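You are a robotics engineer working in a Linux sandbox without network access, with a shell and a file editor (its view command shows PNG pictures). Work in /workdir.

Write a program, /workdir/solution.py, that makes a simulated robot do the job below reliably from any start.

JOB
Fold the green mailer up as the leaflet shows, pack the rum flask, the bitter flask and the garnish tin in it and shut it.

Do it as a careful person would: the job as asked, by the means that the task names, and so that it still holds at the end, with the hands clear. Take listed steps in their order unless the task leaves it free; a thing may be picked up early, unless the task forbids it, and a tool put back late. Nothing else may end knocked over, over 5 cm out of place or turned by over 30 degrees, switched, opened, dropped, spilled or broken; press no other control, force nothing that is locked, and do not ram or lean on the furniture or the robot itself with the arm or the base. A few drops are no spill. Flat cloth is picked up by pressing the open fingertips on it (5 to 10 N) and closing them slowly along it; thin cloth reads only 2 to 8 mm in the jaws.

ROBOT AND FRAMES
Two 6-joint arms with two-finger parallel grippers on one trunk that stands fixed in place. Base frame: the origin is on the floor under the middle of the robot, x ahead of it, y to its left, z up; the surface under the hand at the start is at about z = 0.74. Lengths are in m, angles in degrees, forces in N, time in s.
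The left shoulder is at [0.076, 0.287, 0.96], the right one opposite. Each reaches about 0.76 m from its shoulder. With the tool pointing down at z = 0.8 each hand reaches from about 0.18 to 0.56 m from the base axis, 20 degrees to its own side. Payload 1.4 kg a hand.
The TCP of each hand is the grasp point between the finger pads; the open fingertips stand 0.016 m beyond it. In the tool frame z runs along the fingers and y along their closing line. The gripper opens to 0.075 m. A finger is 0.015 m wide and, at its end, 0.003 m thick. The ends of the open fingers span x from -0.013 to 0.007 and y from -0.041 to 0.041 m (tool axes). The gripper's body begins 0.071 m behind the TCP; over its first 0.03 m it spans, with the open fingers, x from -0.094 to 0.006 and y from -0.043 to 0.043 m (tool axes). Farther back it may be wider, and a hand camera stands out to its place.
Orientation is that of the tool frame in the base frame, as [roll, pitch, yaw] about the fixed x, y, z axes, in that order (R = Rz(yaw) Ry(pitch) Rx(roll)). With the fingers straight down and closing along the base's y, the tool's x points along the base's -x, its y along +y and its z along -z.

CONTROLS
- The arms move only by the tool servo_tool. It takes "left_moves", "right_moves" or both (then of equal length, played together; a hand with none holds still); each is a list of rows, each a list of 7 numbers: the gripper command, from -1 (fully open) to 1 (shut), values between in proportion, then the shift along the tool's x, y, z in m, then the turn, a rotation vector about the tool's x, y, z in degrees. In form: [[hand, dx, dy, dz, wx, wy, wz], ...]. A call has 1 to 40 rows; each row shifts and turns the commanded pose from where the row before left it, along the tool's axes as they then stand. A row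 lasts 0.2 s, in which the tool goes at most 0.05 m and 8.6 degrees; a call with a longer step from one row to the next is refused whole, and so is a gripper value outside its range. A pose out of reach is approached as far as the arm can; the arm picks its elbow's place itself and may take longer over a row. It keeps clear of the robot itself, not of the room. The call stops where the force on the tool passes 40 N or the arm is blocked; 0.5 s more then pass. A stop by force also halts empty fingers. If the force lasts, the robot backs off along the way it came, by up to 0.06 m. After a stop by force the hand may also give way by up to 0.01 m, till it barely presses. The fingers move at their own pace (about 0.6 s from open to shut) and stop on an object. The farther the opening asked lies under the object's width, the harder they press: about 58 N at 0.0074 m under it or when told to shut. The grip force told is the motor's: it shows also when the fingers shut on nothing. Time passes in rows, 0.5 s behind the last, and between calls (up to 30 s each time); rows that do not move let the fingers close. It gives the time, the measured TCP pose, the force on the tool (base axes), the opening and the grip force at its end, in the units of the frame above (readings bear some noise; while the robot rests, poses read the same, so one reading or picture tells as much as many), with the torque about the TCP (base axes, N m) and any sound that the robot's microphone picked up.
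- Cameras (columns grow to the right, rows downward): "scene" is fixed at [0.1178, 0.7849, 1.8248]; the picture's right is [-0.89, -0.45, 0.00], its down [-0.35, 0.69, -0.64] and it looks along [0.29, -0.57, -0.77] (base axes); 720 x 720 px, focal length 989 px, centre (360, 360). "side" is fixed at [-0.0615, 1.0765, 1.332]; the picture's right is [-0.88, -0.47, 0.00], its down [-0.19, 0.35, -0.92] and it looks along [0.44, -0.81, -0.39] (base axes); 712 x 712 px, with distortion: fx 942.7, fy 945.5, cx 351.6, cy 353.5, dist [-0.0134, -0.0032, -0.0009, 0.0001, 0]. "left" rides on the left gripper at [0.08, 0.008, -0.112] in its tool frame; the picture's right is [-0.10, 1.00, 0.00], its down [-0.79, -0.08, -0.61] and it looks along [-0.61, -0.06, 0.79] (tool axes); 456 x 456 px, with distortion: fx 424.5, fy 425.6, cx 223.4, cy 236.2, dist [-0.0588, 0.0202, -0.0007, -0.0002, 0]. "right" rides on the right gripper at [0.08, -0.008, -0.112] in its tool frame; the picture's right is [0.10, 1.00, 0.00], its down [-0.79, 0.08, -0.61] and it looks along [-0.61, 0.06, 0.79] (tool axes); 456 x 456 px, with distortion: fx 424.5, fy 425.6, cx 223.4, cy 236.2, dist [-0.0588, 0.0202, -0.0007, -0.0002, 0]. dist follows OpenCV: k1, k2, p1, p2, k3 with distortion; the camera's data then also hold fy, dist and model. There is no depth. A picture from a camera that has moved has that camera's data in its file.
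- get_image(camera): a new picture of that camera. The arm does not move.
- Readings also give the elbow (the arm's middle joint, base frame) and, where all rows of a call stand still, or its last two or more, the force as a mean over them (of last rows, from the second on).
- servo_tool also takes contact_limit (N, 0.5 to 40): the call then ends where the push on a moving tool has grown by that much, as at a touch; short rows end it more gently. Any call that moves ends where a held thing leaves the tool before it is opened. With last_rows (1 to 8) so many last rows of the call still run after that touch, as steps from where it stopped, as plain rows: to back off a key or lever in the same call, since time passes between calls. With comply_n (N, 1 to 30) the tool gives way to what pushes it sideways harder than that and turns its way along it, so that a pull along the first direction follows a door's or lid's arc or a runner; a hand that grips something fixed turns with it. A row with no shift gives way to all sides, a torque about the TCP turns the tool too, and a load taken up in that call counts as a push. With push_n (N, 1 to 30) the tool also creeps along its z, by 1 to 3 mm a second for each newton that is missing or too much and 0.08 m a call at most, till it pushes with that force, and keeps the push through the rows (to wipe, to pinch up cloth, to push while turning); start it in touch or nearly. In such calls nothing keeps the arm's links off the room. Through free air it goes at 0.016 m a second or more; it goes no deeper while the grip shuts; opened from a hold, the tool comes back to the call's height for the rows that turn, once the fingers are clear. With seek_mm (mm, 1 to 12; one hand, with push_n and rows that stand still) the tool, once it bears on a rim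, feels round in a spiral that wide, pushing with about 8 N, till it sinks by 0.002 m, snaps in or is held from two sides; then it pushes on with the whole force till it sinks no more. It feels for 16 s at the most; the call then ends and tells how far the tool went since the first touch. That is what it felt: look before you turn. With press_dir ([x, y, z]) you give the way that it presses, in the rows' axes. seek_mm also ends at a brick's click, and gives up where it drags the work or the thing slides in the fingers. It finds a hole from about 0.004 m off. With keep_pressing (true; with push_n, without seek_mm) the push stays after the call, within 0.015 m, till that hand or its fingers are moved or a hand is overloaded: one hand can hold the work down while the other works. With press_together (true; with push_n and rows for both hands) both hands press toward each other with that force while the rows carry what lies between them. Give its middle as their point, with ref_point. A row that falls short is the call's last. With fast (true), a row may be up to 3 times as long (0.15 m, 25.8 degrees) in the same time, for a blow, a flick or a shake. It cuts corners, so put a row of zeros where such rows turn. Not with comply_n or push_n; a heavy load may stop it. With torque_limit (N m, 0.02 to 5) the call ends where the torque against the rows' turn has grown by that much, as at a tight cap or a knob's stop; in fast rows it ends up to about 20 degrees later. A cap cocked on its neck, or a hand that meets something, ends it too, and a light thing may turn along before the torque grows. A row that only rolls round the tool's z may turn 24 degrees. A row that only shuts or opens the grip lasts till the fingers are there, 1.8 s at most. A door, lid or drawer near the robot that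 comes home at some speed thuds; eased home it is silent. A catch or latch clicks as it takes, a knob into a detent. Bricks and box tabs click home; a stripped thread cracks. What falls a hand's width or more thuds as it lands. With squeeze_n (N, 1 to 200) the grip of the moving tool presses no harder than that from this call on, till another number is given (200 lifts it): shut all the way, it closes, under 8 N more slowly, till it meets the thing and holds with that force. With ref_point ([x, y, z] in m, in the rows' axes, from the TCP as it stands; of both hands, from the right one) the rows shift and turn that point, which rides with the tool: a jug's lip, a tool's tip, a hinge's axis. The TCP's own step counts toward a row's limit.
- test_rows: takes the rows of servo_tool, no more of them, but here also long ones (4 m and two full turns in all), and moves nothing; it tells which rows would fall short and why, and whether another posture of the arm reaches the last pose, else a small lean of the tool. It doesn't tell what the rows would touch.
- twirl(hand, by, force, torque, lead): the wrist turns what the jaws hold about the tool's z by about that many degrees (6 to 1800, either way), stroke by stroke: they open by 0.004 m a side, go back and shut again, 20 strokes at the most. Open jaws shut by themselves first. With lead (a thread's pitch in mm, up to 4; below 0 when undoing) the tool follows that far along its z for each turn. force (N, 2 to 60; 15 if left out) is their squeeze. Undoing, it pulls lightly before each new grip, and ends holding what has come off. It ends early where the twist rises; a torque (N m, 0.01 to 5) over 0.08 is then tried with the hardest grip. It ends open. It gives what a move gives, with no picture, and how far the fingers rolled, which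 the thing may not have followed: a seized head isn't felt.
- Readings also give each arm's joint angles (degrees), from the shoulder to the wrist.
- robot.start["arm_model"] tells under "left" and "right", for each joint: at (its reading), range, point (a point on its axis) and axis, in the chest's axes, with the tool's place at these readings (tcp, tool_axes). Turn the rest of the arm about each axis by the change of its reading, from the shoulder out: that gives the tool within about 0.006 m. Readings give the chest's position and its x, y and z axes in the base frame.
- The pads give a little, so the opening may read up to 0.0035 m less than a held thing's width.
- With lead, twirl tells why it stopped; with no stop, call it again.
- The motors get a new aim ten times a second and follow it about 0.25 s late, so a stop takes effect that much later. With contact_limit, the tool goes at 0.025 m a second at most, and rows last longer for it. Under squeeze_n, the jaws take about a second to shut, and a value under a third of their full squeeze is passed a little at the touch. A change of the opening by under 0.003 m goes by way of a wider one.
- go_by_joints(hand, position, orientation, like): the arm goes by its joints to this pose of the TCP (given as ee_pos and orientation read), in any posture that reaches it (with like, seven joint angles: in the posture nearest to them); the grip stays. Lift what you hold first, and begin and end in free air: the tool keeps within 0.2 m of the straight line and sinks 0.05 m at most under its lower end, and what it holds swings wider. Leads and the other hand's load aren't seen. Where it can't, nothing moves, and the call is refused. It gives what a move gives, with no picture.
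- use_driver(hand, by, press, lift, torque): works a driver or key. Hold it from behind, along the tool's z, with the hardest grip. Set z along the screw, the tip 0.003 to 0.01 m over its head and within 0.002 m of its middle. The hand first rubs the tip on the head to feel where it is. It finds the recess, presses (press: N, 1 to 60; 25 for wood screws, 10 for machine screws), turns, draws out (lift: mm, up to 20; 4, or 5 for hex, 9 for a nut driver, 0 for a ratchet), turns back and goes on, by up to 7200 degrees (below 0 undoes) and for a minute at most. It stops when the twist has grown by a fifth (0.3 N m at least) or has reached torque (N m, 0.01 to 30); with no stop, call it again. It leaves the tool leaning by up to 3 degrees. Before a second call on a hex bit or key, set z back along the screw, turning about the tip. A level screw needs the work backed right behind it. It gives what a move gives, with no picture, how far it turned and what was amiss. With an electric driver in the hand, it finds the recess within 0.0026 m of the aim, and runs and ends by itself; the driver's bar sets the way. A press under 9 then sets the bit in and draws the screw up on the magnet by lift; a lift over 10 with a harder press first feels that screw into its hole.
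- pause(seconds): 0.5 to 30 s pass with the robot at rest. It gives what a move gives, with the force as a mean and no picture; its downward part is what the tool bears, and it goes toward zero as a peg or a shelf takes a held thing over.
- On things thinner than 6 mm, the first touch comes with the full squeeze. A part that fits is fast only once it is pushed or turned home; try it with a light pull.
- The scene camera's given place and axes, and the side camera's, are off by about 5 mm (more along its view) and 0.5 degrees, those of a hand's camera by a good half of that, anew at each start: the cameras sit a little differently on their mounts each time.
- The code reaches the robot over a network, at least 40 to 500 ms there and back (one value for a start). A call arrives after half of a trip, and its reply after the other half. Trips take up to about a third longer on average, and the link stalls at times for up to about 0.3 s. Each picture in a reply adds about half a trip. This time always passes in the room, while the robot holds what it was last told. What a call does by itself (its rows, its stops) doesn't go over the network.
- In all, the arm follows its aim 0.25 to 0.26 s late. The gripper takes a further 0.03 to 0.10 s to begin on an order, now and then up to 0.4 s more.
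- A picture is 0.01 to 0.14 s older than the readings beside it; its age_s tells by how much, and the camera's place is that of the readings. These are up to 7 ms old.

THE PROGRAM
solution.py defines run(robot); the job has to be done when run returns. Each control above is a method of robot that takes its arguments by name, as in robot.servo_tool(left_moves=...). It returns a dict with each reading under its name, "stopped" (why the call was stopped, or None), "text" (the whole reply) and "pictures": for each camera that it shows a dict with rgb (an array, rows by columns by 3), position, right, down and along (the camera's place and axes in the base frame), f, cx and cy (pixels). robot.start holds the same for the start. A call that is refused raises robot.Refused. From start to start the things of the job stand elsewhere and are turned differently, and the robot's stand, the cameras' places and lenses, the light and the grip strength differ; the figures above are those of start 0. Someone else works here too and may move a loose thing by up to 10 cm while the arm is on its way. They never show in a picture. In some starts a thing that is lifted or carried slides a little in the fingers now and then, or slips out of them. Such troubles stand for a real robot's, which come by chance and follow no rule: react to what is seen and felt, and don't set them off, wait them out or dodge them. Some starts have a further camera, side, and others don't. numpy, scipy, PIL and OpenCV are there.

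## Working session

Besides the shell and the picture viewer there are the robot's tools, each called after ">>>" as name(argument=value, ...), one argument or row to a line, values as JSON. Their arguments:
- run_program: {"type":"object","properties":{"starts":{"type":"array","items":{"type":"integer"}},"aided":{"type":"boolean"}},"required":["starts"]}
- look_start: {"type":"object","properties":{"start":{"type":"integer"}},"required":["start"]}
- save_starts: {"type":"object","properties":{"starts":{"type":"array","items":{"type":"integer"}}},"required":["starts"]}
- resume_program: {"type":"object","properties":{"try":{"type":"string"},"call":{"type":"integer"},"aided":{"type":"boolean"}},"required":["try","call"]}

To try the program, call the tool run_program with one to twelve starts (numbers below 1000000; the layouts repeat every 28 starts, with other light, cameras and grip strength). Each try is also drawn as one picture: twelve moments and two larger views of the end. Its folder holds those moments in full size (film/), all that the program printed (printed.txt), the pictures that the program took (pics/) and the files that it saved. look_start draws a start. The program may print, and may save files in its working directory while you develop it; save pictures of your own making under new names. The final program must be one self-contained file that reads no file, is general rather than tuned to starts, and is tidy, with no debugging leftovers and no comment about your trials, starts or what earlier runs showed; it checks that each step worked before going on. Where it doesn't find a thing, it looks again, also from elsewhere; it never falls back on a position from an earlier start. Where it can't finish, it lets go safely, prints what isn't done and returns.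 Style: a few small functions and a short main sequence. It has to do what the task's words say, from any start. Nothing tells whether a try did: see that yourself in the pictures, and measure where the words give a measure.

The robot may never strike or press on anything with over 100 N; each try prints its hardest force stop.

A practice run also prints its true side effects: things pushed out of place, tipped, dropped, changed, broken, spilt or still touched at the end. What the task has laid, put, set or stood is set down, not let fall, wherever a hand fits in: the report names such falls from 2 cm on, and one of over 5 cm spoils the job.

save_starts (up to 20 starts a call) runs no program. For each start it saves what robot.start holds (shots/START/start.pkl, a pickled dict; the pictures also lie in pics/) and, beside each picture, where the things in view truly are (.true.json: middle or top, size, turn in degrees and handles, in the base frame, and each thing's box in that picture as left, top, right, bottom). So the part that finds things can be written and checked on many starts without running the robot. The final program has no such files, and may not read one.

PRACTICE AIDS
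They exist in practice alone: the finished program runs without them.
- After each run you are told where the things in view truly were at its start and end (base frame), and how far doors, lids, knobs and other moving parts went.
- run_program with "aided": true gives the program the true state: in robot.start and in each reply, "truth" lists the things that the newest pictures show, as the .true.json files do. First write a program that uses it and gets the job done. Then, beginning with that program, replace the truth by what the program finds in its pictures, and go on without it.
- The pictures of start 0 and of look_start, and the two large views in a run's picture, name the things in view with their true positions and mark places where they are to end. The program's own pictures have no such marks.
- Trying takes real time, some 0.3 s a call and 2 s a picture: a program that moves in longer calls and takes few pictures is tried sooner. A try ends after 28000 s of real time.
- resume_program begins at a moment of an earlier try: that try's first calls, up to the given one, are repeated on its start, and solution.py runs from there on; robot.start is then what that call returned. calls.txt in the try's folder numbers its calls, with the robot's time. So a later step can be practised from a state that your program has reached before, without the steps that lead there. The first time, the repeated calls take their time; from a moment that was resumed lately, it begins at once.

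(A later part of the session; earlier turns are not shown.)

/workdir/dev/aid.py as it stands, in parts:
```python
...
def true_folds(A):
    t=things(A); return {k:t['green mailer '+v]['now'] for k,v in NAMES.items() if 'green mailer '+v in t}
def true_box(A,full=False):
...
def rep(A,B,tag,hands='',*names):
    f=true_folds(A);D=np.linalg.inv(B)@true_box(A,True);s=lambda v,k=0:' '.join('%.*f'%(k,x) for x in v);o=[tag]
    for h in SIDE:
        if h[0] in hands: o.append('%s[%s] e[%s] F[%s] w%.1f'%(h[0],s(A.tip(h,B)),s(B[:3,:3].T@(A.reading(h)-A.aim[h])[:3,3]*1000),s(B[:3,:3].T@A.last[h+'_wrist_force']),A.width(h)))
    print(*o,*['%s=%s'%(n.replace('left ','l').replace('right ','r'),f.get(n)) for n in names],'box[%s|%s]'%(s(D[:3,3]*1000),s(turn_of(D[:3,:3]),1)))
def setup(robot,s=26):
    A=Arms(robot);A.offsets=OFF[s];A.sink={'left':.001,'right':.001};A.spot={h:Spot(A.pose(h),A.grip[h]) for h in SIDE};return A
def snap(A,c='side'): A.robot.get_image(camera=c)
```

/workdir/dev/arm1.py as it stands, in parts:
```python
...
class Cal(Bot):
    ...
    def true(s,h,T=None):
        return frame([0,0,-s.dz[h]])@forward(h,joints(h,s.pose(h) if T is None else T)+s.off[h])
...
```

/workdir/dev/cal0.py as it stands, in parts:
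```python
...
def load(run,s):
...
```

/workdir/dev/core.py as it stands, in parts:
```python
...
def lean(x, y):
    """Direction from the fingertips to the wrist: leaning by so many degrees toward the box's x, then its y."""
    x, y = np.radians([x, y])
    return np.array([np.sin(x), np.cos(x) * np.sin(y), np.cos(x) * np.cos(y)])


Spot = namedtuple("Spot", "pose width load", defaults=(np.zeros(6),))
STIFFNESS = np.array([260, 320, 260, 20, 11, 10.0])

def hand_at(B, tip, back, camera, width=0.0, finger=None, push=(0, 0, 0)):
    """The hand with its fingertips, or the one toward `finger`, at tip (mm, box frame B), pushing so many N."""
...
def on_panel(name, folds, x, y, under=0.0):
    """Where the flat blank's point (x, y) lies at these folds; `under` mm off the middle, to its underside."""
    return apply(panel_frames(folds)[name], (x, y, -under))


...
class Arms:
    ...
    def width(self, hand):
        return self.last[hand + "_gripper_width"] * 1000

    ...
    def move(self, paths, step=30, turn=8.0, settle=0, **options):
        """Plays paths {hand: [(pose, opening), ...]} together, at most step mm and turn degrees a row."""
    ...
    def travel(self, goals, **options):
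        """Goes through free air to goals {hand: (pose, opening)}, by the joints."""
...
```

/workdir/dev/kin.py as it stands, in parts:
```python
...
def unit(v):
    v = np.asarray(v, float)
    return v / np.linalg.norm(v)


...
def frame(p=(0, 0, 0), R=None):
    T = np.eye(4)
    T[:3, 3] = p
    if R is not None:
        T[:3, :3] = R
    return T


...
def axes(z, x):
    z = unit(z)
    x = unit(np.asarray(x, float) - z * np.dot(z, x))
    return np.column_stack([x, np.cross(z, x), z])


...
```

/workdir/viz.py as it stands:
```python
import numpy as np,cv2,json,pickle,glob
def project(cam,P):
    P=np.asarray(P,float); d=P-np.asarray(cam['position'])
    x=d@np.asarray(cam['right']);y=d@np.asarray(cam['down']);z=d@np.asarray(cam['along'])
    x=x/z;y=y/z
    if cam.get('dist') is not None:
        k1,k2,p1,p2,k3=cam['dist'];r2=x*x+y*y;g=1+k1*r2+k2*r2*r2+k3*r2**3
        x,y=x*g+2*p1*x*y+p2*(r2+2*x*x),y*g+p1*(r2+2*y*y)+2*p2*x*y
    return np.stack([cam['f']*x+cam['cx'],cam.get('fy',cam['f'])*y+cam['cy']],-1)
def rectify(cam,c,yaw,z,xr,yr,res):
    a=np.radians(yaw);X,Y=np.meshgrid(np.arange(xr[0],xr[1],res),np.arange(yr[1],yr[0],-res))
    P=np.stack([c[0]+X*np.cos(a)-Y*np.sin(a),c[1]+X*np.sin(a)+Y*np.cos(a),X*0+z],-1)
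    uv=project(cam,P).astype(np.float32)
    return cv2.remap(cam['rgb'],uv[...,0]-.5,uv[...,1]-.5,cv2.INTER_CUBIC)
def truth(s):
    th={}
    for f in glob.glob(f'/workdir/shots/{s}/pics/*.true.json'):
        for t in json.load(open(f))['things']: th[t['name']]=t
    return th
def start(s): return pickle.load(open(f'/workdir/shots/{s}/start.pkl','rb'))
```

View /workdir/start0/pics/000_scene.png

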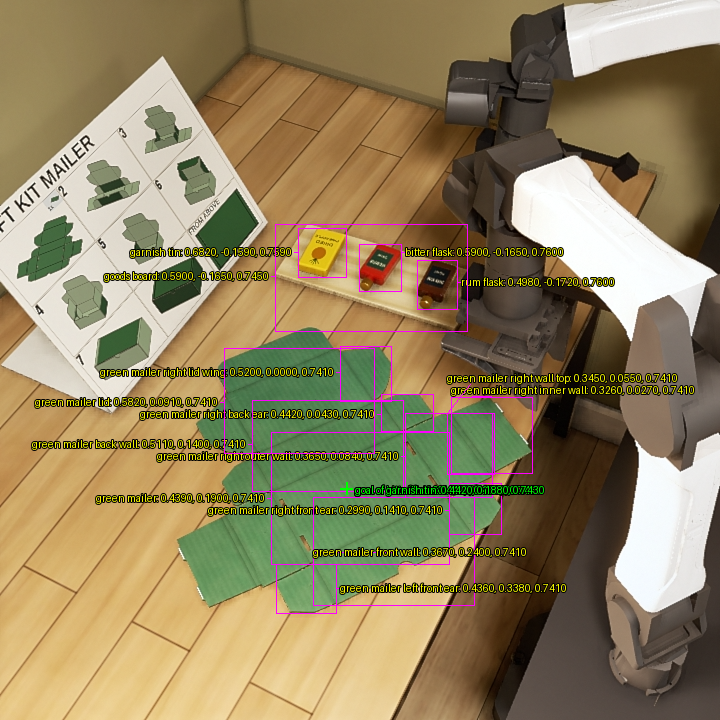

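```bash
cd /workdir; for r in 013 014 015 016 017; do echo == $r; cut -c1-150 runs/${r}_start26/printed.txt | head -42; done; ls runs/016_start26
```

```text
== 013
pin l -40.9 -46.3 -1.8 F 2 -6 28 w 74.9/0 [0.0] box ('0 -0 1', -97.0, 0)
sq l -41.4 -45.9 -1.9 F 5 -7 29 w 74.2/16 [0.3] box ('0 -0 1', -97.0, 0)
rot-5 l -41.8 -46.5 -2.1 F 6 -4 26 w 73.7/15 [7.6] box ('0 -0 1', -97.0, 0)
    [-0.06, -1.05, -0.3]
rot-12 l -42.0 -46.4 -1.5 F 4 -2 23 w 73.4/16 [16.3] box ('0 -0 1', -97.0, 0)
    [-0.15, -0.99, -0.09]
rot-18 l -42.4 -49.2 -1.8 F 5 1 20 w 67.2/8 [22.5] box ('0 -0 1', -97.0, 0)
    [-0.07, -0.83, -0.09]
rot-24 l -43.0 -50.9 -2.7 F 3 -1 15 w 59.8/0 [5.3] box ('0 -0 2', -97.0, 0)
    [-0.12, -0.49, -0.1]
open l -43.1 -56.3 -0.2 F 5 2 18 w 73.9/0 [5.3] box ('0 -0 2', -97.0, 0)
up l -40.4 -43.7 48.9 F 2 3 -0 w 74.3/0 [5.3] box ('0 -0 2', -97.0, 0)
hold r 74.3 -23.2 0.1 F 11 -2 22 w 0.1/38 [] box ('0 -0 1', -97.0, 0)
fold l -61.4 -105.3 25.1 F -3 -4 -4 w 0.0/41 [21.1] box ('-4 8 4', -101.0, 2)
rel l -63.0 -118.7 -0.8 F 2 -10 18 w 0.0/40 [5.3] box ('-4 9 2', -101.0, 0)
fold l -60.0 -69.2 37.7 F -1 -2 1 w 0.0/41 [5.3] box ('-4 9 1', -101.0, 0)
rel l -61.7 -118.5 -0.3 F 1 -5 9 w 0.0/41 [5.3] box ('-4 9 1', -101.0, 0)
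fold l -61.1 -46.9 30.2 F -1 -1 1 w 0.0/41 [5.3] box ('-4 9 1', -101.0, 0)
rel l -61.3 -118.1 -0.2 F -0 -3 8 w 0.0/41 [5.3] box ('-4 9 1', -101.0, 0)
fold l -61.6 -28.9 11.4 F -1 -3 2 w 0.0/41 [5.3] box ('-4 9 1', -101.0, 0)
rel l -59.7 -118.5 0.1 F 1 -2 7 w 0.0/40 [5.3] box ('-4 9 1', -101.0, 0)
wait l -60.3 -118.3 0.1 F 0 -1 6 w 0.0/41 [5.4] box ('-4 9 1', -101.0, 0)
== 014
pin l -41.4 -46.5 -2.1 F 4 -8 27 w 74.6/0 [0.0] box ('0 -0 1', -97.0, 0)
sq l -41.6 -46.0 -1.9 F 4 -4 29 w 74.2/16 [0.0] box ('0 -0 1', -97.0, 0)
rot-5 l -42.2 -46.5 -2.1 F 5 -5 28 w 73.8/16 [7.9] box ('0 -0 1', -97.0, 0)
    [-0.29, -1.15, -0.3]
rot-12 l -41.9 -46.4 -1.6 F 4 -2 23 w 73.2/16 [16.4] box ('0 -0 1', -97.0, 0)
    [-0.22, -1.0, -0.26]
rot-18 l -42.7 -48.2 -1.3 F 3 -1 19 w 67.9/8 [22.5] box ('0 -0 1', -97.0, 0)
    [-0.16, -0.76, -0.07]
rot-24 l -43.3 -49.0 -2.8 F 2 -0 16 w 59.1/0 [5.0] box ('0 -0 2', -97.0, 0)
    [-0.15, -0.48, -0.1]
open l -43.2 -54.4 -0.1 F 3 0 19 w 74.2/0 [5.0] box ('0 -0 1', -97.0, 0)
up l -41.0 -43.2 49.7 F 3 4 -1 w 75.1/0 [5.0] box ('0 -0 2', -97.0, 0)
hold r 74.2 -23.0 -0.0 F 11 -1 23 w 0.1/38 [] box ('0 -0 1', -97.0, 0)
pre l -51.4 -130.8 8.8 F 0 -0 3 w 75.1/0 [5.0] box ('0 -0 1', -97.0, 0)
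under l -52.6 -114.0 1.9 F 0 -2 3 w 75.1/0 [6.3] box ('-1 -0 1', -97.0, 0)
lift l -52.7 -111.3 14.0 F 2 1 -7 w 75.1/0 [16.5] box ('-1 1 2', -97.0, 0)
lift l -57.0 -105.1 10.3 F -2 -3 0 w 75.1/0 [14.2] box ('-3 5 1', -99.0, 0)
fold l -59.7 -98.9 22.5 F -3 -4 -3 w 75.1/0 [20.9] box ('-4 7 5', -101.0, 2)
 left p [0.3526 0.1381 0.8015] err [ -7.5   9.3 -10. ] [2.5 2.9 0.2] F [-3.7, 3.1, -2.9] w 0.0751 t 35.0
rel l -56.5 -104.5 8.2 F -0 -0 1 w 75.1/0 [11.5] box ('-4 8 1', -101.0, 0)
 left p [0.3457 0.1361 0.7876] err [-2.9  5.9 -3.8] [1.6 1.4 0.1] F [-0.1, 0.5, 1.5] w 0.0751 t 36.5
fold l -65.1 -86.2 30.7 F -3 -3 -6 w 75.1/0 [22.7] box ('-6 17 8', -105.0, 4)
 left p [0.3665 0.141  0.8094] err [-10.   14.1 -12.7] [3.9 3.7 0.8] F [-2.9, 3.7, -5.6] w 0.0751 t 39.3
rel l -51.3 -101.0 8.2 F -1 1 2 w 75.1/0 [6.5] box ('-6 17 1', -106.0, 0)
 left p [0.3478 0.1315 0.7879] err [0.1 1.3 0.3] [ 0.1  0.2 -0.1] F [0.6, 0.6, 2.3] w 0.0751 t 41.4
== 015
pin l -41.9 -46.5 -3.2 F 4 -6 28 w 75.2/0 [0.0] box ('0 -0 1', -97.0, 0)
sq l -42.0 -46.1 -3.2 F 5 -10 29 w 74.6/14 [0.2] box ('0 -0 1', -97.0, 0)
rot-8 l -42.6 -46.5 -2.2 F 6 -4 26 w 74.1/15 [11.1] box ('0 -0 1', -97.0, 0)
rot-16 l -42.3 -46.9 -1.6 F 3 -1 22 w 71.6/10 [21.1] box ('0 -0 1', -97.0, 0)
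up l -40.8 -45.0 24.8 F 2 3 -2 w 74.8/0 [4.0] box ('0 -0 2', -97.0, 0)
pin l -42.4 -46.4 -3.8 F 4 -7 29 w 74.6/0 [3.1] box ('0 -0 1', -97.0, 0)
sq l -42.5 -46.0 -3.9 F 5 -8 29 w 74.3/15 [2.7] box ('0 -0 1', -97.0, 0)
rot-8 l -42.6 -46.6 -2.7 F 4 -4 26 w 74.2/15 [14.4] box ('0 -0 1', -97.0, 0)
rot-16 l -42.8 -47.6 -1.7 F 3 -2 22 w 68.8/9 [23.9] box ('0 -0 1', -97.0, 0)
rot-24 l -43.9 -49.9 -4.9 F 0 -1 15 w 49.9/0 [6.8] box ('0 -0 2', -97.0, 0)
up l -37.4 -45.1 24.9 F -2 -7 1 w 75.0/0 [6.8] box ('-0 1 2', -97.0, 0)
pin l -40.9 -45.1 -3.2 F 3 -7 28 w 74.2/0 [6.8] box ('-0 1 1', -97.0, 0)
sq l -41.2 -44.6 -3.0 F 5 -7 28 w 73.9/13 [6.8] box ('-0 1 1', -97.0, 0)
rot-10 l -41.4 -44.5 -2.1 F 3 -3 26 w 72.8/15 [21.0] box ('-0 1 1', -97.0, 0)
rot-20 l -41.6 -45.0 -1.6 F 3 -1 22 w 70.4/8 [33.2] box ('-0 1 1', -97.0, 0)
rot-30 l -42.6 -49.4 -4.6 F 3 5 10 w 49.5/0 [8.7] box ('-0 2 2', -97.0, 0)
up l -38.7 -46.4 23.6 F -0 0 -2 w 75.2/0 [8.7] box ('-0 3 2', -97.0, 0)
NOTE ["left hand out of reach, approached as far as the arm can: row 2 (row 2: the arm would meet the robot's body; short by 0.011 m and 3.0 degrees)"
SHORT ["left hand out of reach, approached as far as the arm can: row 2 (row 2: the arm would meet the robot's body; short by 0.011 m and 3.0 degrees)
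at l -38.6 -136.2 57.4 F 0 -2 3 w 30.1/0 [8.7] box ('-0 0 2', -97.0, 0)
shut l -38.5 -136.2 57.5 F -1 0 0 w 0.0/39 [8.7] box ('-0 0 2', -97.0, 0)
fold60 l -38.9 -124.1 68.1 F -3 -2 0 w 0.0/38 [8.7] box ('-0 0 2', -97.0, 0)
 left p [0.3099 0.1241 0.8226] err [-51.4   5.1  41.2] [0.9 6.3 0.4] F [-2.1, 2.8, 0.3] w 0.0 t 56.1
   T [0.03, -0.1, 0.01]
back l -38.9 -131.8 63.0 F 2 1 -1 w 0.0/39 [8.7] box ('-0 0 2', -97.0, 0)
   T [0.05, -0.01, 0.07]
free l -38.8 -131.7 63.3 F -2 -1 0 w 40.0/0 [8.7] box ('-0 0 2', -97.0, 0)
Traceback (most recent call last):
  File "solution.py", line 34, in run
    b.mv({'left':[Q(a,30)]})
    ~~~~^^^^^^^^^^^^^^^^^^^^
  File "/workdir/dev/arm1.py", line 19, in mv
    r=s.go({h:[s.tocmd(h,T) for T in paths[h]] for h in paths},grip,**kw)
               ~~~~~~~^^^^^
  File "/workdir/dev/arm1.py", line 11, in tocmd
    T=frame([0,0,s.dz[h]])@T; q=joints(h,T); assert q is not None and margin(h,T)>1,(h,q,T)
                                                    ^^^^^^^^^^^^^^^^^^^^^^^^^^^^^^^
AssertionError: ('left', array([  60.955059  ,   77.88575263,  144.09124409, -117.39982574,
== 016
pin l -79.4 -85.2 -3.1 F -3 2 27 w 74.7/0 [0.0] box ('0 -0 2', -97.0, 0)
sq l -76.4 -85.1 -3.3 F -6 1 26 w 66.8/10 [0.0] box ('-1 -1 2', -97.0, 0)
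rot-10 l -76.7 -85.5 -3.2 F -2 2 27 w 65.8/6 [14.9] box ('-1 -1 2', -97.0, 0)
rot-20 l -77.7 -84.8 -3.7 F 1 2 27 w 64.3/9 [29.4] box ('-1 -1 2', -97.0, 0)
rot-30 l -80.4 -85.0 -4.8 F 5 4 19 w 56.5/0 [15.1] box ('0 -1 2', -97.0, 0)
back l -73.1 -86.8 -3.2 F 1 2 30 w 29.2/0 [-0.2] box ('-2 -1 2', -97.0, 0)
up l -78.4 -83.4 54.1 F 1 -0 -2 w 75.0/0 [8.2] box ('-8 -3 2', -98.0, 0)
pin l -79.4 -86.0 -3.1 F -3 1 28 w 74.6/0 [8.2] box ('0 0 2', -98.0, 0)
sq l -76.4 -86.8 -3.3 F -4 1 28 w 67.1/10 [8.2] box ('-1 -0 2', -98.0, 0)
rot-10 l -76.9 -86.6 -3.4 F -1 1 28 w 64.3/11 [23.8] box ('-1 -0 2', -98.0, 0)
rot-20 l -77.7 -85.9 -4.0 F 2 2 27 w 62.5/6 [38.0] box ('-1 -1 2', -98.0, 0)
rot-30 l -80.5 -85.7 -4.7 F 4 1 22 w 56.3/3 [49.2] box ('0 -1 2', -98.0, 0)
back l -81.5 -88.6 -3.3 F -6 4 30 w 51.5/11 [12.0] box ('0 -1 2', -98.0, 0)
up l -79.5 -83.6 54.3 F -1 4 -2 w 74.8/0 [16.1] box ('3 -1 2', -97.0, 0)
pin l -80.1 -86.8 -3.2 F -4 2 28 w 74.3/0 [16.1] box ('-0 0 2', -97.0, 0)
sq l -76.3 -86.6 -3.1 F -4 2 28 w 65.1/12 [16.1] box ('-1 -0 2', -97.0, 0)
rot-10 l -75.7 -86.8 -3.9 F 0 4 29 w 63.5/10 [32.1] box ('-1 -0 2', -97.0, 0)
rot-20 l -76.8 -86.2 -4.1 F 2 1 26 w 60.9/7 [46.8] box ('-1 -0 2', -97.0, 0)
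rot-30 l -80.3 -86.4 -5.5 F 5 3 21 w 53.3/4 [58.3] box ('-0 0 2', -97.0, 0)
back l -81.0 -90.1 -4.3 F -6 4 31 w 47.8/10 [21.3] box ('1 0 2', -97.0, 0)
up l -78.8 -84.6 53.8 F 1 3 -2 w 74.5/0 [19.6] box ('3 0 2', -96.0, 0)
NOTE ['stops so far: 1, the hardest at 40 N']
STOP stopped in row 6 (left hand): the force on the tool passed its limit at 40 N (the readings
at l -123.8 -87.9 14.7 F -2 1 -2 w 29.5/0 [19.6] box ('0 0 2', -96.0, 0)
NOTE ['stops so far: 1, the hardest at 40 N']
shut l -120.7 -85.7 12.8 F -0 -2 0 w 2.1/53 [25.3] box ('4 2 2', -96.0, 0)
NOTE ['stops so far: 1, the hardest at 40 N']
fold60 l -107.7 -84.1 26.4 F -0 3 2 w 2.1/53 [59.0] box ('5 4 1', -96.0, 0)
   T [-0.05, -0.09, 0.02]
NOTE ['stops so far: 1, the hardest at 40 N']
NOTE ['stops so far: 1, the hardest at 40 N']
free l -114.3 -84.8 22.1 F -0 0 2 w 60.2/0 [28.5] box ('4 3 2', -96.0, 0)
wait l -114.3 -84.8 22.1 F -1 1 2 w 60.2/0 [28.5] box ('4 3 2', -96.0, 0)
NOTE ['stops so far: 1, the hardest at 40 N']
NOTE ['stops so far: 1, the hardest at 40 N']
shut l -119.1 -84.8 16.2 F 1 -0 1 w 2.1/53 [27.9] box ('3 1 3', -96.0, 1)
NOTE ['stops so far: 1, the hardest at 40 N']
fold90 l -94.0 -83.9 30.1 F -1 -4 2 w 2.1/53 [89.1] box ('3 -1 2', -96.0, 0)
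   T [-0.06, -0.03, -0.04]
NOTE ['stops so far: 1, the hardest at 40 N']
NOTE ['stops so far: 1, the hardest at 40 N']
free l -103.3 -84.8 27.4 F -0 -0 0 w 60.2/0 [43.9] box ('3 -1 2', -96.0, 0)
== 017
hold r 49.6 -21.9 0.3 F 12 -1 22 w 0.0/38 [] box ('0 0 1', -94.0, 0)
a80 l -105.0 -84.9 37.1 F -0 -0 -2 w 0.4/41 [79.7] box ('0 0 1', -94.0, 0)
 left p [0.3538 0.1732 0.7958] err [ 0.1  0.1 -1.1] [-0.4 -0.1 -0.1] F [-0.4, 0.1, -2.2] w 0.0004 t 141.2
a100 l -91.9 -84.9 38.7 F -0 1 0 w 0.4/41 [98.3] box ('0 0 1', -94.0, 0)
 left p [0.3528 0.1601 0.7974] err [ 0.1  0.1 -0.7] [-0.3 -0.1 -0.3] F [0.9, 0.0, 0.5] w 0.0004 t 142.9
a120 l -79.8 -85.3 35.6 F -1 -4 -0 w 0.4/41 [115.7] box ('0 0 1', -94.0, 0)
 left p [0.3516 0.1481 0.7944] err [-0.2  0.8 -0.4] [-0.2  0.  -0.3] F [-3.7, 1.7, -0.1] w 0.0004 t 144.6
a140 l -69.0 -85.5 28.8 F -1 -0 1 w 0.4/41 [133.5] box ('0 0 1', -94.0, 0)
 left p [0.3506 0.1374 0.7876] err [-0.4  1.   0.3] [-0.2 -0.1 -0.3] F [-0.3, 0.8, 0.8] w 0.0004 t 146.3
a160 l -61.1 -85.7 18.4 F -2 0 2 w 0.4/41 [152.3] box ('0 0 1', -94.0, 0)
 left p [0.3499 0.1295 0.7773] err [-0.6  0.7  0.7] [-0.3 -0.  -0.2] F [0.5, 1.5, 1.6] w 0.0004 t 147.9
a170 l -58.8 -85.5 12.6 F -1 -3 2 w 0.4/41 [161.8] box ('0 0 1', -94.0, 0)
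 left p [0.3499 0.1272 0.7715] err [-0.5  0.7  1.1] [-0.3  0.1 -0.2] F [-2.9, 1.5, 2.1] w 0.0004 t 149.6
a180 l -57.2 -85.6 6.0 F -1 -1 2 w 0.4/41 [172.0] box ('0 0 1', -94.0, 0)
 left p [0.3498 0.1256 0.7649] err [-0.5  0.3  1.1] [-0.3  0.2 -0.2] F [-0.8, 1.1, 1.7] w 0.0004 t 151.3
a190 l -56.7 -86.4 4.5 F -4 -1 16 w 0.4/41 [172.0] box ('0 0 1', -94.0, 0)
 left p [0.3491 0.1253 0.7634] err [-1.2 -0.   6.2] [-0.6  0.7 -0.1] F [-1.1, 4.3, 15.8] w 0.0004 t 153.0
b170 l -57.1 -85.2 10.8 F -1 0 -1 w 0.4/41 [165.3] box ('0 0 1', -94.0, 0)
b160 l -59.2 -85.3 16.8 F 1 2 -2 w 0.4/41 [156.8] box ('-1 -0 1', -94.0, 0)
b140 l -67.0 -85.0 27.7 F 0 -0 -0 w 0.4/41 [139.3] box ('-1 -0 1', -94.0, 0)
b120 l -78.1 -84.7 34.3 F 1 2 -1 w 0.4/41 [121.3] box ('-1 -0 1', -94.0, 0)
b100 l -91.7 -84.5 38.3 F 1 1 -1 w 0.4/41 [101.7] box ('-1 -0 1', -94.0, 0)
b80 l -105.0 -84.4 37.4 F 0 2 -1 w 0.4/40 [99.2] box ('-1 -0 1', -94.0, 0)
b60 l -117.3 -84.9 32.4 F 1 -1 2 w 0.4/41 [99.2] box ('-1 -0 1', -94.0, 0)
held 1 l -56.6 -86.2 4.7 F -5 -2 14 w 0.4/40 [172.0] box ('-1 -0 1', -94.0, 0)
free l -116.9 -84.1 32.0 F 0 -1 1 w 0.4/41 [102.1] box ('-1 -0 1', -94.0, 0)
held 1 l -56.5 -86.5 4.7 F -5 -1 16 w 0.4/41 [172.0] box ('-1 -0 1', -94.0, 0)
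free l -117.6 -84.2 31.8 F -0 -0 1 w 0.4/41 [103.1] box ('-2 -0 1', -94.0, 0)
held 30 l -56.0 -86.4 4.5 F -6 2 16 w 0.4/41 [172.0] box ('-2 -0 1', -94.0, 0)
free l -117.3 -84.1 32.0 F -0 0 1 w 0.4/41 [103.8] box ('-2 -0 1', -94.0, 0)
wait l -117.7 -84.3 31.9 F -1 0 1 w 0.4/41 [103.7] box ('-3 -0 1', -94.0, 0)
calls.txt
film
film.png
pics
printed.txt
solution.py
```

```bash
cd /workdir; python3 -c "
import json
d=json.load(open('shots/26/pics/000_scene.true.json'))
for t in d['things']:
    if t['name'] in ('green mailer','green mailer lid','green mailer right inner wall','rum flask','garnish tin','goods board') or 'mailer' not in t['name']: print(t)
print([k for k in d])
"
```

```text
{'name': 'green mailer', 'centre': [0.434, 0.072, 0.741], 'size': [0.196, 0.113, 0.003], 'yaw': -97.0, 'tilt': 0, 'foot_top_z': [0.74, 0.743], 'box': [313, 404, 464, 555]}
{'name': 'rum flask', 'centre': [0.603, -0.36, 0.76], 'size': [0.042, 0.088, 0.02], 'yaw': 101.0, 'tilt': 0, 'foot_top_z': [0.75, 0.77], 'box': [407, 207, 460, 238]}
{'name': 'bitter flask', 'centre': [0.585, -0.27, 0.76], 'size': [0.042, 0.088, 0.02], 'yaw': 97.0, 'tilt': 0, 'foot_top_z': [0.75, 0.77], 'box': [389, 244, 444, 278]}
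{'name': 'garnish tin', 'centre': [0.567, -0.18, 0.759], 'size': [0.048, 0.085, 0.018], 'yaw': 104.0, 'tilt': 0, 'foot_top_z': [0.75, 0.768], 'box': [370, 284, 428, 324]}
{'name': 'green mailer right inner wall', 'centre': [0.411, -0.126, 0.741], 'handles': [[0.408, -0.149, 0.741]], 'moves': 'turns', 'axis': [-0.99, 0.11, 0.0], 'pivot': [0.414, -0.095, 0.741], 'now': 0.0, 'shut_open': [90.0, 0.0], 'box': [429, 348, 494, 412]}
['time_s', 'things']
```

```bash
cd /workdir; sed -i 's/STIFFNESS = np.array(\[260, 320, 260, 20, 11, 10.0\])/STIFFNESS = np.array([260, 320, 260, 23, 14, 12.0])/' dev/core.py
cat > solution.py <<'E'
import sys,pickle; sys.path[:0]=['/workdir/dev']
from aid import *
def run(robot):
    A=setup(robot);B=true_box(A);h='left';x=-35
    def P(z,a,w,push=(0,0,0)): return hand_at(B,(x,-50,z),lean(0,a),-X,w,Y,push)
    A.travel({'right':Spot(frame((.3,-.25,.95),axes(-Z,-X)),0),h:P(60,0,75)})
    for n in range(4):
        A.move({h:[P(10,-2,75)]});A.move({h:[P(-1,-2,75)]},step=5,settle=1)
        A.move({h:[P(2.8,-3,75,(0,0,-20))]},step=8,settle=1);rep(A,B,'pin','l','front')
        F=(0,6,-22)
        A.move({h:[P(2.8,-3,70,F)._replace(width=45)]},settle=4,squeeze_n=18 if n==0 else 14);rep(A,B,'sq','l','front')
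        w=A.width(h)
        for a in(13,27):
            A.move({h:[P(2.8,a,w,F)._replace(width=45)]},turn=3);rep(A,B,'rot%d'%a,'l','front')
        A.move({h:[P(2.8,24,w,(0,0,-12))._replace(width=75)]},settle=2)
        A.move({h:[P(15,10,75)]},settle=1);rep(A,B,'up','l','front');B=true_box(A)
        if true_folds(A)['front']>15: break
    th=true_folds(A)['front'];lam=38
    e=on_panel('front',{'front':th},x,-119.4,1.4);tip=np.array([x,e[1]+(e[2]-3)*np.tan(np.radians(lam)),3])
    Q=lambda p,w:hand_at(B,p,lean(0,-lam),-X,w,-Y)
    A.move({h:[P(35,0,75),Q(tip+(0,-30,25),45),Q(tip+(0,-22,0),45)]})
    A.move({h:[Q(tip+(0,1,0),45)]},step=8,settle=1);rep(A,B,'under','l','front')
    A.move({h:[Q(tip+(0,1,0),20)]},step=4,settle=1);rep(A,B,'near','l','front')
    A.move({h:[Q(tip+(0,1,3),12)._replace(width=0)]},settle=4,squeeze_n=200);rep(A,B,'clamp','l','front')
    r=63-(e[2]-3)/np.cos(np.radians(lam))
    R=lambda a,t,r=r:hand_at(B,on_panel('front',{'front':a},x,-56.5-r),lean(0,t-90),-X)
    A.move({h:[R(a,90-lam) for a in(35,90-lam)]},step=6);rep(A,B,'arc','l','front')
    A.move({h:[R(a,a) for a in(60,70,80,90)]},step=8,settle=1);rep(A,B,'upright','l','front')
    A.move({h:[R(90,90)._replace(width=9)]},settle=2);rep(A,B,'loose','l','front')
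    A.move({h:[R(90,90,15)._replace(width=9)]},step=8,settle=1);rep(A,B,'deep','l','front')
    A.move({h:[R(90,90,15)]},settle=3);rep(A,B,'grip','l','front')
    snap(A)
E
```

```text
(no output)
```

>>> run_program(
  starts=[26],
  aided=true,
)

```text
start 26: the program ran to its end; ended at 59 s after 35 calls; force stops 0; side effects: gift box front is still touched; picture: runs/022_start26/film.png
truly, at the start (base frame, m): green mailer middle [0.434, 0.072, 0.741], turned -97.0 degrees; rum flask middle [0.603, -0.36, 0.76], turned 101.0 degrees; green mailer inside top [0.437, 0.071, 0.743], turned -97.0 degrees; bitter flask middle [0.585, -0.27, 0.76], turned 97.0 degrees; garnish tin middle [0.567, -0.18, 0.759], turned 104.0 degrees; green mailer front wall middle [0.346, 0.082, 0.741], turned to 0.0 degrees (shut 90.0, open 0.0); green mailer right front ear middle [0.334, -0.038, 0.741], turned to -0.0 degrees (shut 90.0, open 0.0); green mailer left front ear middle [0.361, 0.201, 0.741], turned to -0.0 degrees (shut 90.0, open 0.0); green mailer right outer wall middle [0.419, -0.058, 0.741], turned to -0.0 degrees (shut 90.0, open 0.0); green mailer right wall top middle [0.415, -0.092, 0.741], turned to 0.0 degrees (shut 90.0, open 0.0); green mailer right inner wall middle [0.411, -0.126, 0.741], turned to 0.0 degrees (shut 90.0, open 0.0); green mailer left outer wall middle [0.448, 0.201, 0.741], turned to -0.0 degrees (shut 90.0, open 0.0); green mailer back wall middle [0.521, 0.062, 0.741], turned to -0.0 degrees (shut 90.0, open 0.0); green mailer right back ear middle [0.506, -0.057, 0.741], turned to 0.0 degrees (shut 90.0, open 0.0); green mailer left wall top middle [0.452, 0.235, 0.741], turned to 0.0 degrees (shut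 90.0, open 0.0); green mailer left inner wall middle [0.456, 0.269, 0.741], turned to 0.0 degrees (shut 90.0, open 0.0)
truly, at the end (base frame, m): green mailer middle [0.482, 0.064, 0.742], turned -100.0 degrees; rum flask middle [0.603, -0.36, 0.76], turned 101.0 degrees; green mailer inside top [0.486, 0.063, 0.743], turned -100.0 degrees; bitter flask middle [0.585, -0.27, 0.76], turned 97.0 degrees; garnish tin middle [0.567, -0.18, 0.759], turned 104.0 degrees; green mailer front wall middle [0.399, 0.079, 0.755], turned to 25.2 degrees (shut 90.0, open 0.0); green mailer left front ear middle [0.421, 0.197, 0.754], turned to -0.0 degrees (shut 90.0, open 0.0); green mailer left outer wall middle [0.506, 0.192, 0.742], turned to 0.6 degrees (shut 90.0, open 0.0); green mailer right front ear middle [0.379, -0.039, 0.754], turned to -0.0 degrees (shut 90.0, open 0.0); green mailer left wall top middle [0.512, 0.226, 0.743], turned to -0.1 degrees (shut 90.0, open 0.0); green mailer right outer wall middle [0.459, -0.064, 0.742], turned to 0.1 degrees (shut 90.0, open 0.0); green mailer back wall middle [0.569, 0.048, 0.742], turned to -0.7 degrees (shut 90.0, open 0.0); green mailer left inner wall middle [0.518, 0.26, 0.743], turned to -0.1 degrees (shut 90.0, open 0.0); green mailer left back ear middle [0.589, 0.167, 0.742], turned to 0.1 degrees (shut 90.0, open 0.0); green mailer right wall top middle [0.453, -0.098, 0.742], turned to 0.0 degrees (shut 90.0, open 0.0); green mailer right back ear middle [0.546, -0.069, 0.742], turned to 0.1 degrees (shut 90.0, open 0.0)
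truly, parts that move: green mailer front wall turns from 90 (shut) to 0 (open) degrees: 0 at the start, 0 to 85.7 on the way, 25.2 at the end; green mailer right front ear turns from 90 (shut) to 0 (open) degrees: -0 at the start, -0 to -0 on the way, -0 at the end; green mailer left front ear turns from 90 (shut) to 0 (open) degrees: -0 at the start, -0 to -0 on the way, -0 at the end; green mailer right outer wall turns from 90 (shut) to 0 (open) degrees: -0 at the start, -0.2 to 0.2 on the way, 0.1 at the end; green mailer right wall top turns from 90 (shut) to 0 (open) degrees: 0 at the start, 0 to 0 on the way, 0 at the end; green mailer right inner wall turns from 90 (shut) to 0 (open) degrees: 0 at the start, 0 to 0 on the way, 0 at the end; green mailer left outer wall turns from 90 (shut) to 0 (open) degrees: -0 at the start, -0.2 to 0.6 on the way, 0.6 at the end; green mailer back wall turns from 90 (shut) to 0 (open) degrees: -0 at the start, -0.7 to 2.6 on the way, -0.7 at the end
pin l[-34 -92 -2] e[-4 16 9] F[-0 5 19] w74.2 front=0.0 box[0 -0 1|0.0 0.0 0.0]
sq l[-35 -89 -2] e[-8 -2 8] F[3 -2 19] w65.2 front=0.1 box[0 -2 1|0.0 0.0 0.1]
rot13 l[-36 -88 8] e[-10 -23 12] F[-1 -9 16] w59.9 front=16.7 box[0 -1 0|0.3 -0.0 0.0]
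rot27 l[-36 -84 15] e[-10 -34 22] F[-1 -9 12] w59.4 front=30.4 box[0 -1 0|0.3 -0.0 -0.0]
up l[-35 -87 21] e[0 -0 -0] F[2 1 0] w75.1 front=8.7 box[0 1 0|0.2 -0.0 -0.1]
pin l[-34 -92 -2] e[-4 17 9] F[-0 4 20] w74.8 front=8.7 box[-0 -0 0|0.2 -0.0 -0.0]
sq l[-35 -88 -2] e[-8 -0 8] F[2 -5 19] w64.9 front=8.7 box[-0 -1 0|0.2 -0.0 0.1]
rot13 l[-35 -86 8] e[-10 -21 12] F[1 -7 18] w62.8 front=25.8 box[-0 -1 0|0.2 0.0 0.1]
rot27 l[-37 -81 15] e[-11 -32 22] F[-1 -7 11] w58.5 front=38.6 box[0 2 0|0.4 0.0 -0.5]
up l[-35 -87 21] e[0 -0 -1] F[1 2 -1] w74.6 front=13.7 box[0 3 0|0.1 -0.0 -0.5]
pin l[-34 -92 -2] e[-5 17 9] F[-1 4 19] w73.9 front=13.7 box[0 0 0|0.0 -0.0 0.0]
sq l[-35 -88 -2] e[-8 -1 8] F[-0 -5 22] w62.8 front=13.7 box[0 -2 0|0.1 -0.0 0.1]
rot13 l[-36 -87 7] e[-11 -23 12] F[1 -6 15] w58.2 front=30.9 box[0 -1 0|0.2 -0.0 0.1]
rot27 l[-37 -83 14] e[-11 -35 22] F[-1 -10 14] w57.6 front=45.3 box[0 -1 0|0.3 -0.0 0.1]
up l[-34 -87 21] e[1 0 -1] F[1 2 -1] w75.1 front=17.1 box[0 0 0|0.3 -0.0 0.1]
under l[-35 -85 17] e[-0 1 0] F[-1 -1 -1] w46.2 front=17.1 box[-0 2 0|0.2 0.0 -0.1]
near l[-35 -96 10] e[0 -0 1] F[0 3 -1] w22.3 front=17.1 box[-1 2 0|0.2 0.0 -0.2]
clamp l[-35 -81 28] e[1 17 17] F[-0 -0 9] w2.8 front=42.5 box[-3 11 0|0.2 -0.0 1.5]
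arc l[-37 -80 39] e[-1 3 3] F[0 -2 -1] w2.4 front=46.2 box[-2 6 2|-2.2 -0.0 0.5]
upright l[-36 -52 47] e[-1 4 2] F[-2 -3 0] w2.4 front=85.7 box[-1 8 1|-1.1 -0.0 0.7]
loose l[-36 -55 45] e[-1 1 0] F[-1 -1 0] w10.1 front=50.6 box[-1 35 3|-1.8 0.0 -0.4]
STOP stopped in row 5 (left hand): the held thing left the tool; the commanded pose is now the measured one []
deep l[-39 -62 20] e[0 0 0] F[2 1 3] w12.5 front=23.0 box[1 45 0|0.4 0.0 -3.2]
grip l[-39 -61 21] e[-4 -5 5] F[1 -3 12] w10.0 front=25.2 box[1 45 0|0.4 0.0 -3.2]
```

```bash
cd /workdir; cat dev/lay.py; python3 - <<'E'
import sys; sys.path[:0]=['/workdir','/workdir/dev']
from viz import *
from model import *
for s in range(28):
    t=truth(s);m=t['green mailer']
    P=np.array([t[n]['centre'][:2] for n in('rum flask','bitter flask','garnish tin') if n in t]);
    if len(P)<3: print(s,m['centre'][:2],m['yaw'],'missing',list(t)[:5]);continue
    c=P[1];u=unit(P[2]-P[0]);v=np.array([-u[1],u[0]]);C=np.array([c+a*u*.15+b*v*.065 for a in(-1,1) for b in(-1,1)])
    k=C[:,1].argsort()[::-1]
    print(s,m['centre'][:2],m['yaw'],'board',c,round(np.degrees(np.arctan2(u[1],u[0]))),'top corners',C[k[0]].round(2),C[k[1]].round(2),[ (n,t[n]['centre']) for n in t if not any(w in n for w in('mailer','flask','tin','board'))])
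E
```

```text
import sys; sys.path[:0]=['/workdir','/workdir/dev']
from viz import *
ims=[]
for s in range(28):
    d=start(s);cam=d['pictures']['scene']
    im=rectify(cam,(0,0),-90,.74,(-.75,.6),(0.0,1.05),.005)[...,::-1].copy()
    px=lambda p:(int((-p[1]+.75)/.005),int((1.05-p[0])/.005))
    for p in((.06,.3),(.06,-.3),(.42,0)): cv2.circle(im,px(p),2,(0,0,255),-1)
    cv2.putText(im,str(s),(3,14),0,.5,(255,255,255),2);ims.append(im)
cv2.imwrite('/tmp/lay.png',np.vstack([np.hstack(ims[i:i+6]+[ims[0]*0]*(6-len(ims[i:i+6]))) for i in range(0,28,6)]))
0 [0.439, 0.19] -125.0 board [ 0.59  -0.165] 4 top corners [ 0.74 -0.09] [ 0.44 -0.11] []
1 [0.439, 0.292] -46.0 board [ 0.494 -0.116] -15 top corners [ 0.37 -0.01] [ 0.66 -0.09] []
2 [0.461, -0.016] -11.0 board [ 0.467 -0.258] -26 top corners [ 0.36 -0.13] [ 0.3  -0.25] []
3 [0.349, 0.117] -96.0 board [ 0.41  -0.277] 114 top corners [ 0.41 -0.11] [ 0.29 -0.17] []
4 [0.481, 0.122] -76.0 board [ 0.542 -0.316] 73 top corners [ 0.52 -0.15] [ 0.65 -0.19] []
5 [0.351, 0.167] -86.0 board [ 0.444 -0.321] 149 top corners [ 0.35 -0.19] [ 0.28 -0.3 ] []
6 [0.396, -0.02] -69.0 board [ 0.424 -0.388] -26 top corners [ 0.32 -0.26] [ 0.26 -0.38] []
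7 [0.339, 0.252] -80.0 board [ 0.496 -0.209] 101 top corners [ 0.53 -0.05] [ 0.4  -0.07] []
8 [0.469, 0.047] 117.0 board [ 0.573 -0.274] 165 top corners [ 0.45 -0.17] [ 0.73 -0.25] []
9 [0.444, 0.153] -111.0 board [ 0.547 -0.164] 28 top corners [ 0.65 -0.04] [ 0.71 -0.15] []
10 [0.383, 0.12] -52.0 board [ 0.576 -0.289] -171 top corners [ 0.71 -0.2 ] [ 0.42 -0.25] []
11 [0.461, 0.036] -74.0 board [ 0.564 -0.335] -66 top corners [ 0.56 -0.17] [ 0.44 -0.22] []
12 [0.47, 0.171] -60.0 board [ 0.438 -0.213] 104 top corners [ 0.46 -0.05] [ 0.34 -0.08] []
13 [0.526, 0.268] 45.0 board [ 0.529 -0.098] 81 top corners [0.49 0.06] [0.62 0.04] []
14 [0.475, 0.188] -130.0 board [ 0.482 -0.225] 8 top corners [ 0.62 -0.14] [ 0.32 -0.18] []
15 [0.462, 0.293] -4.0 board [ 0.512 -0.088] -128 top corners [0.55 0.07] [ 0.66 -0.01] []
16 [0.4, 0.126] -111.0 board [ 0.519 -0.281] -28 top corners [ 0.42 -0.15] [ 0.36 -0.27] []
17 [0.386, 0.057] -110.0 board [ 0.537 -0.226] 165 top corners [ 0.41 -0.12] [ 0.7 -0.2] []
18 [0.511, 0.282] 147.0 board [ 0.501 -0.154] -79 top corners [0.54 0.01] [ 0.41 -0.02] []
19 [0.485, 0.241] -112.0 board [ 0.66 -0.11] 179 top corners [ 0.51 -0.04] [ 0.81 -0.05] []
20 [0.459, 0.158] -22.0 board [ 0.428 -0.301] 123 top corners [ 0.4  -0.14] [ 0.29 -0.21] []
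21 [0.473, 0.105] -113.0 board [ 0.578 -0.251] 176 top corners [ 0.43 -0.18] [ 0.73 -0.2 ] []
22 [0.417, 0.207] -105.0 board [ 0.575 -0.186] 180 top corners [ 0.43 -0.12] [ 0.73 -0.12] []
23 [0.43, 0.259] -86.0 board [ 0.482 -0.13 ] 20 top corners [ 0.6  -0.02] [ 0.32 -0.12] []
24 [0.449, 0.115] -84.0 board [ 0.383 -0.318] 82 top corners [ 0.34 -0.16] [ 0.47 -0.18] []
25 [0.514, 0.134] 20.0 board [ 0.597 -0.238] 60 top corners [ 0.62 -0.08] [ 0.73 -0.14] []
26 [0.434, 0.072] -97.0 board [ 0.585 -0.27 ] 101 top corners [ 0.62 -0.11] [ 0.49 -0.14] []
27 [0.563, 0.234] 140.0 board [ 0.618 -0.175] -145 top corners [ 0.7  -0.04] [ 0.78 -0.14] []
```

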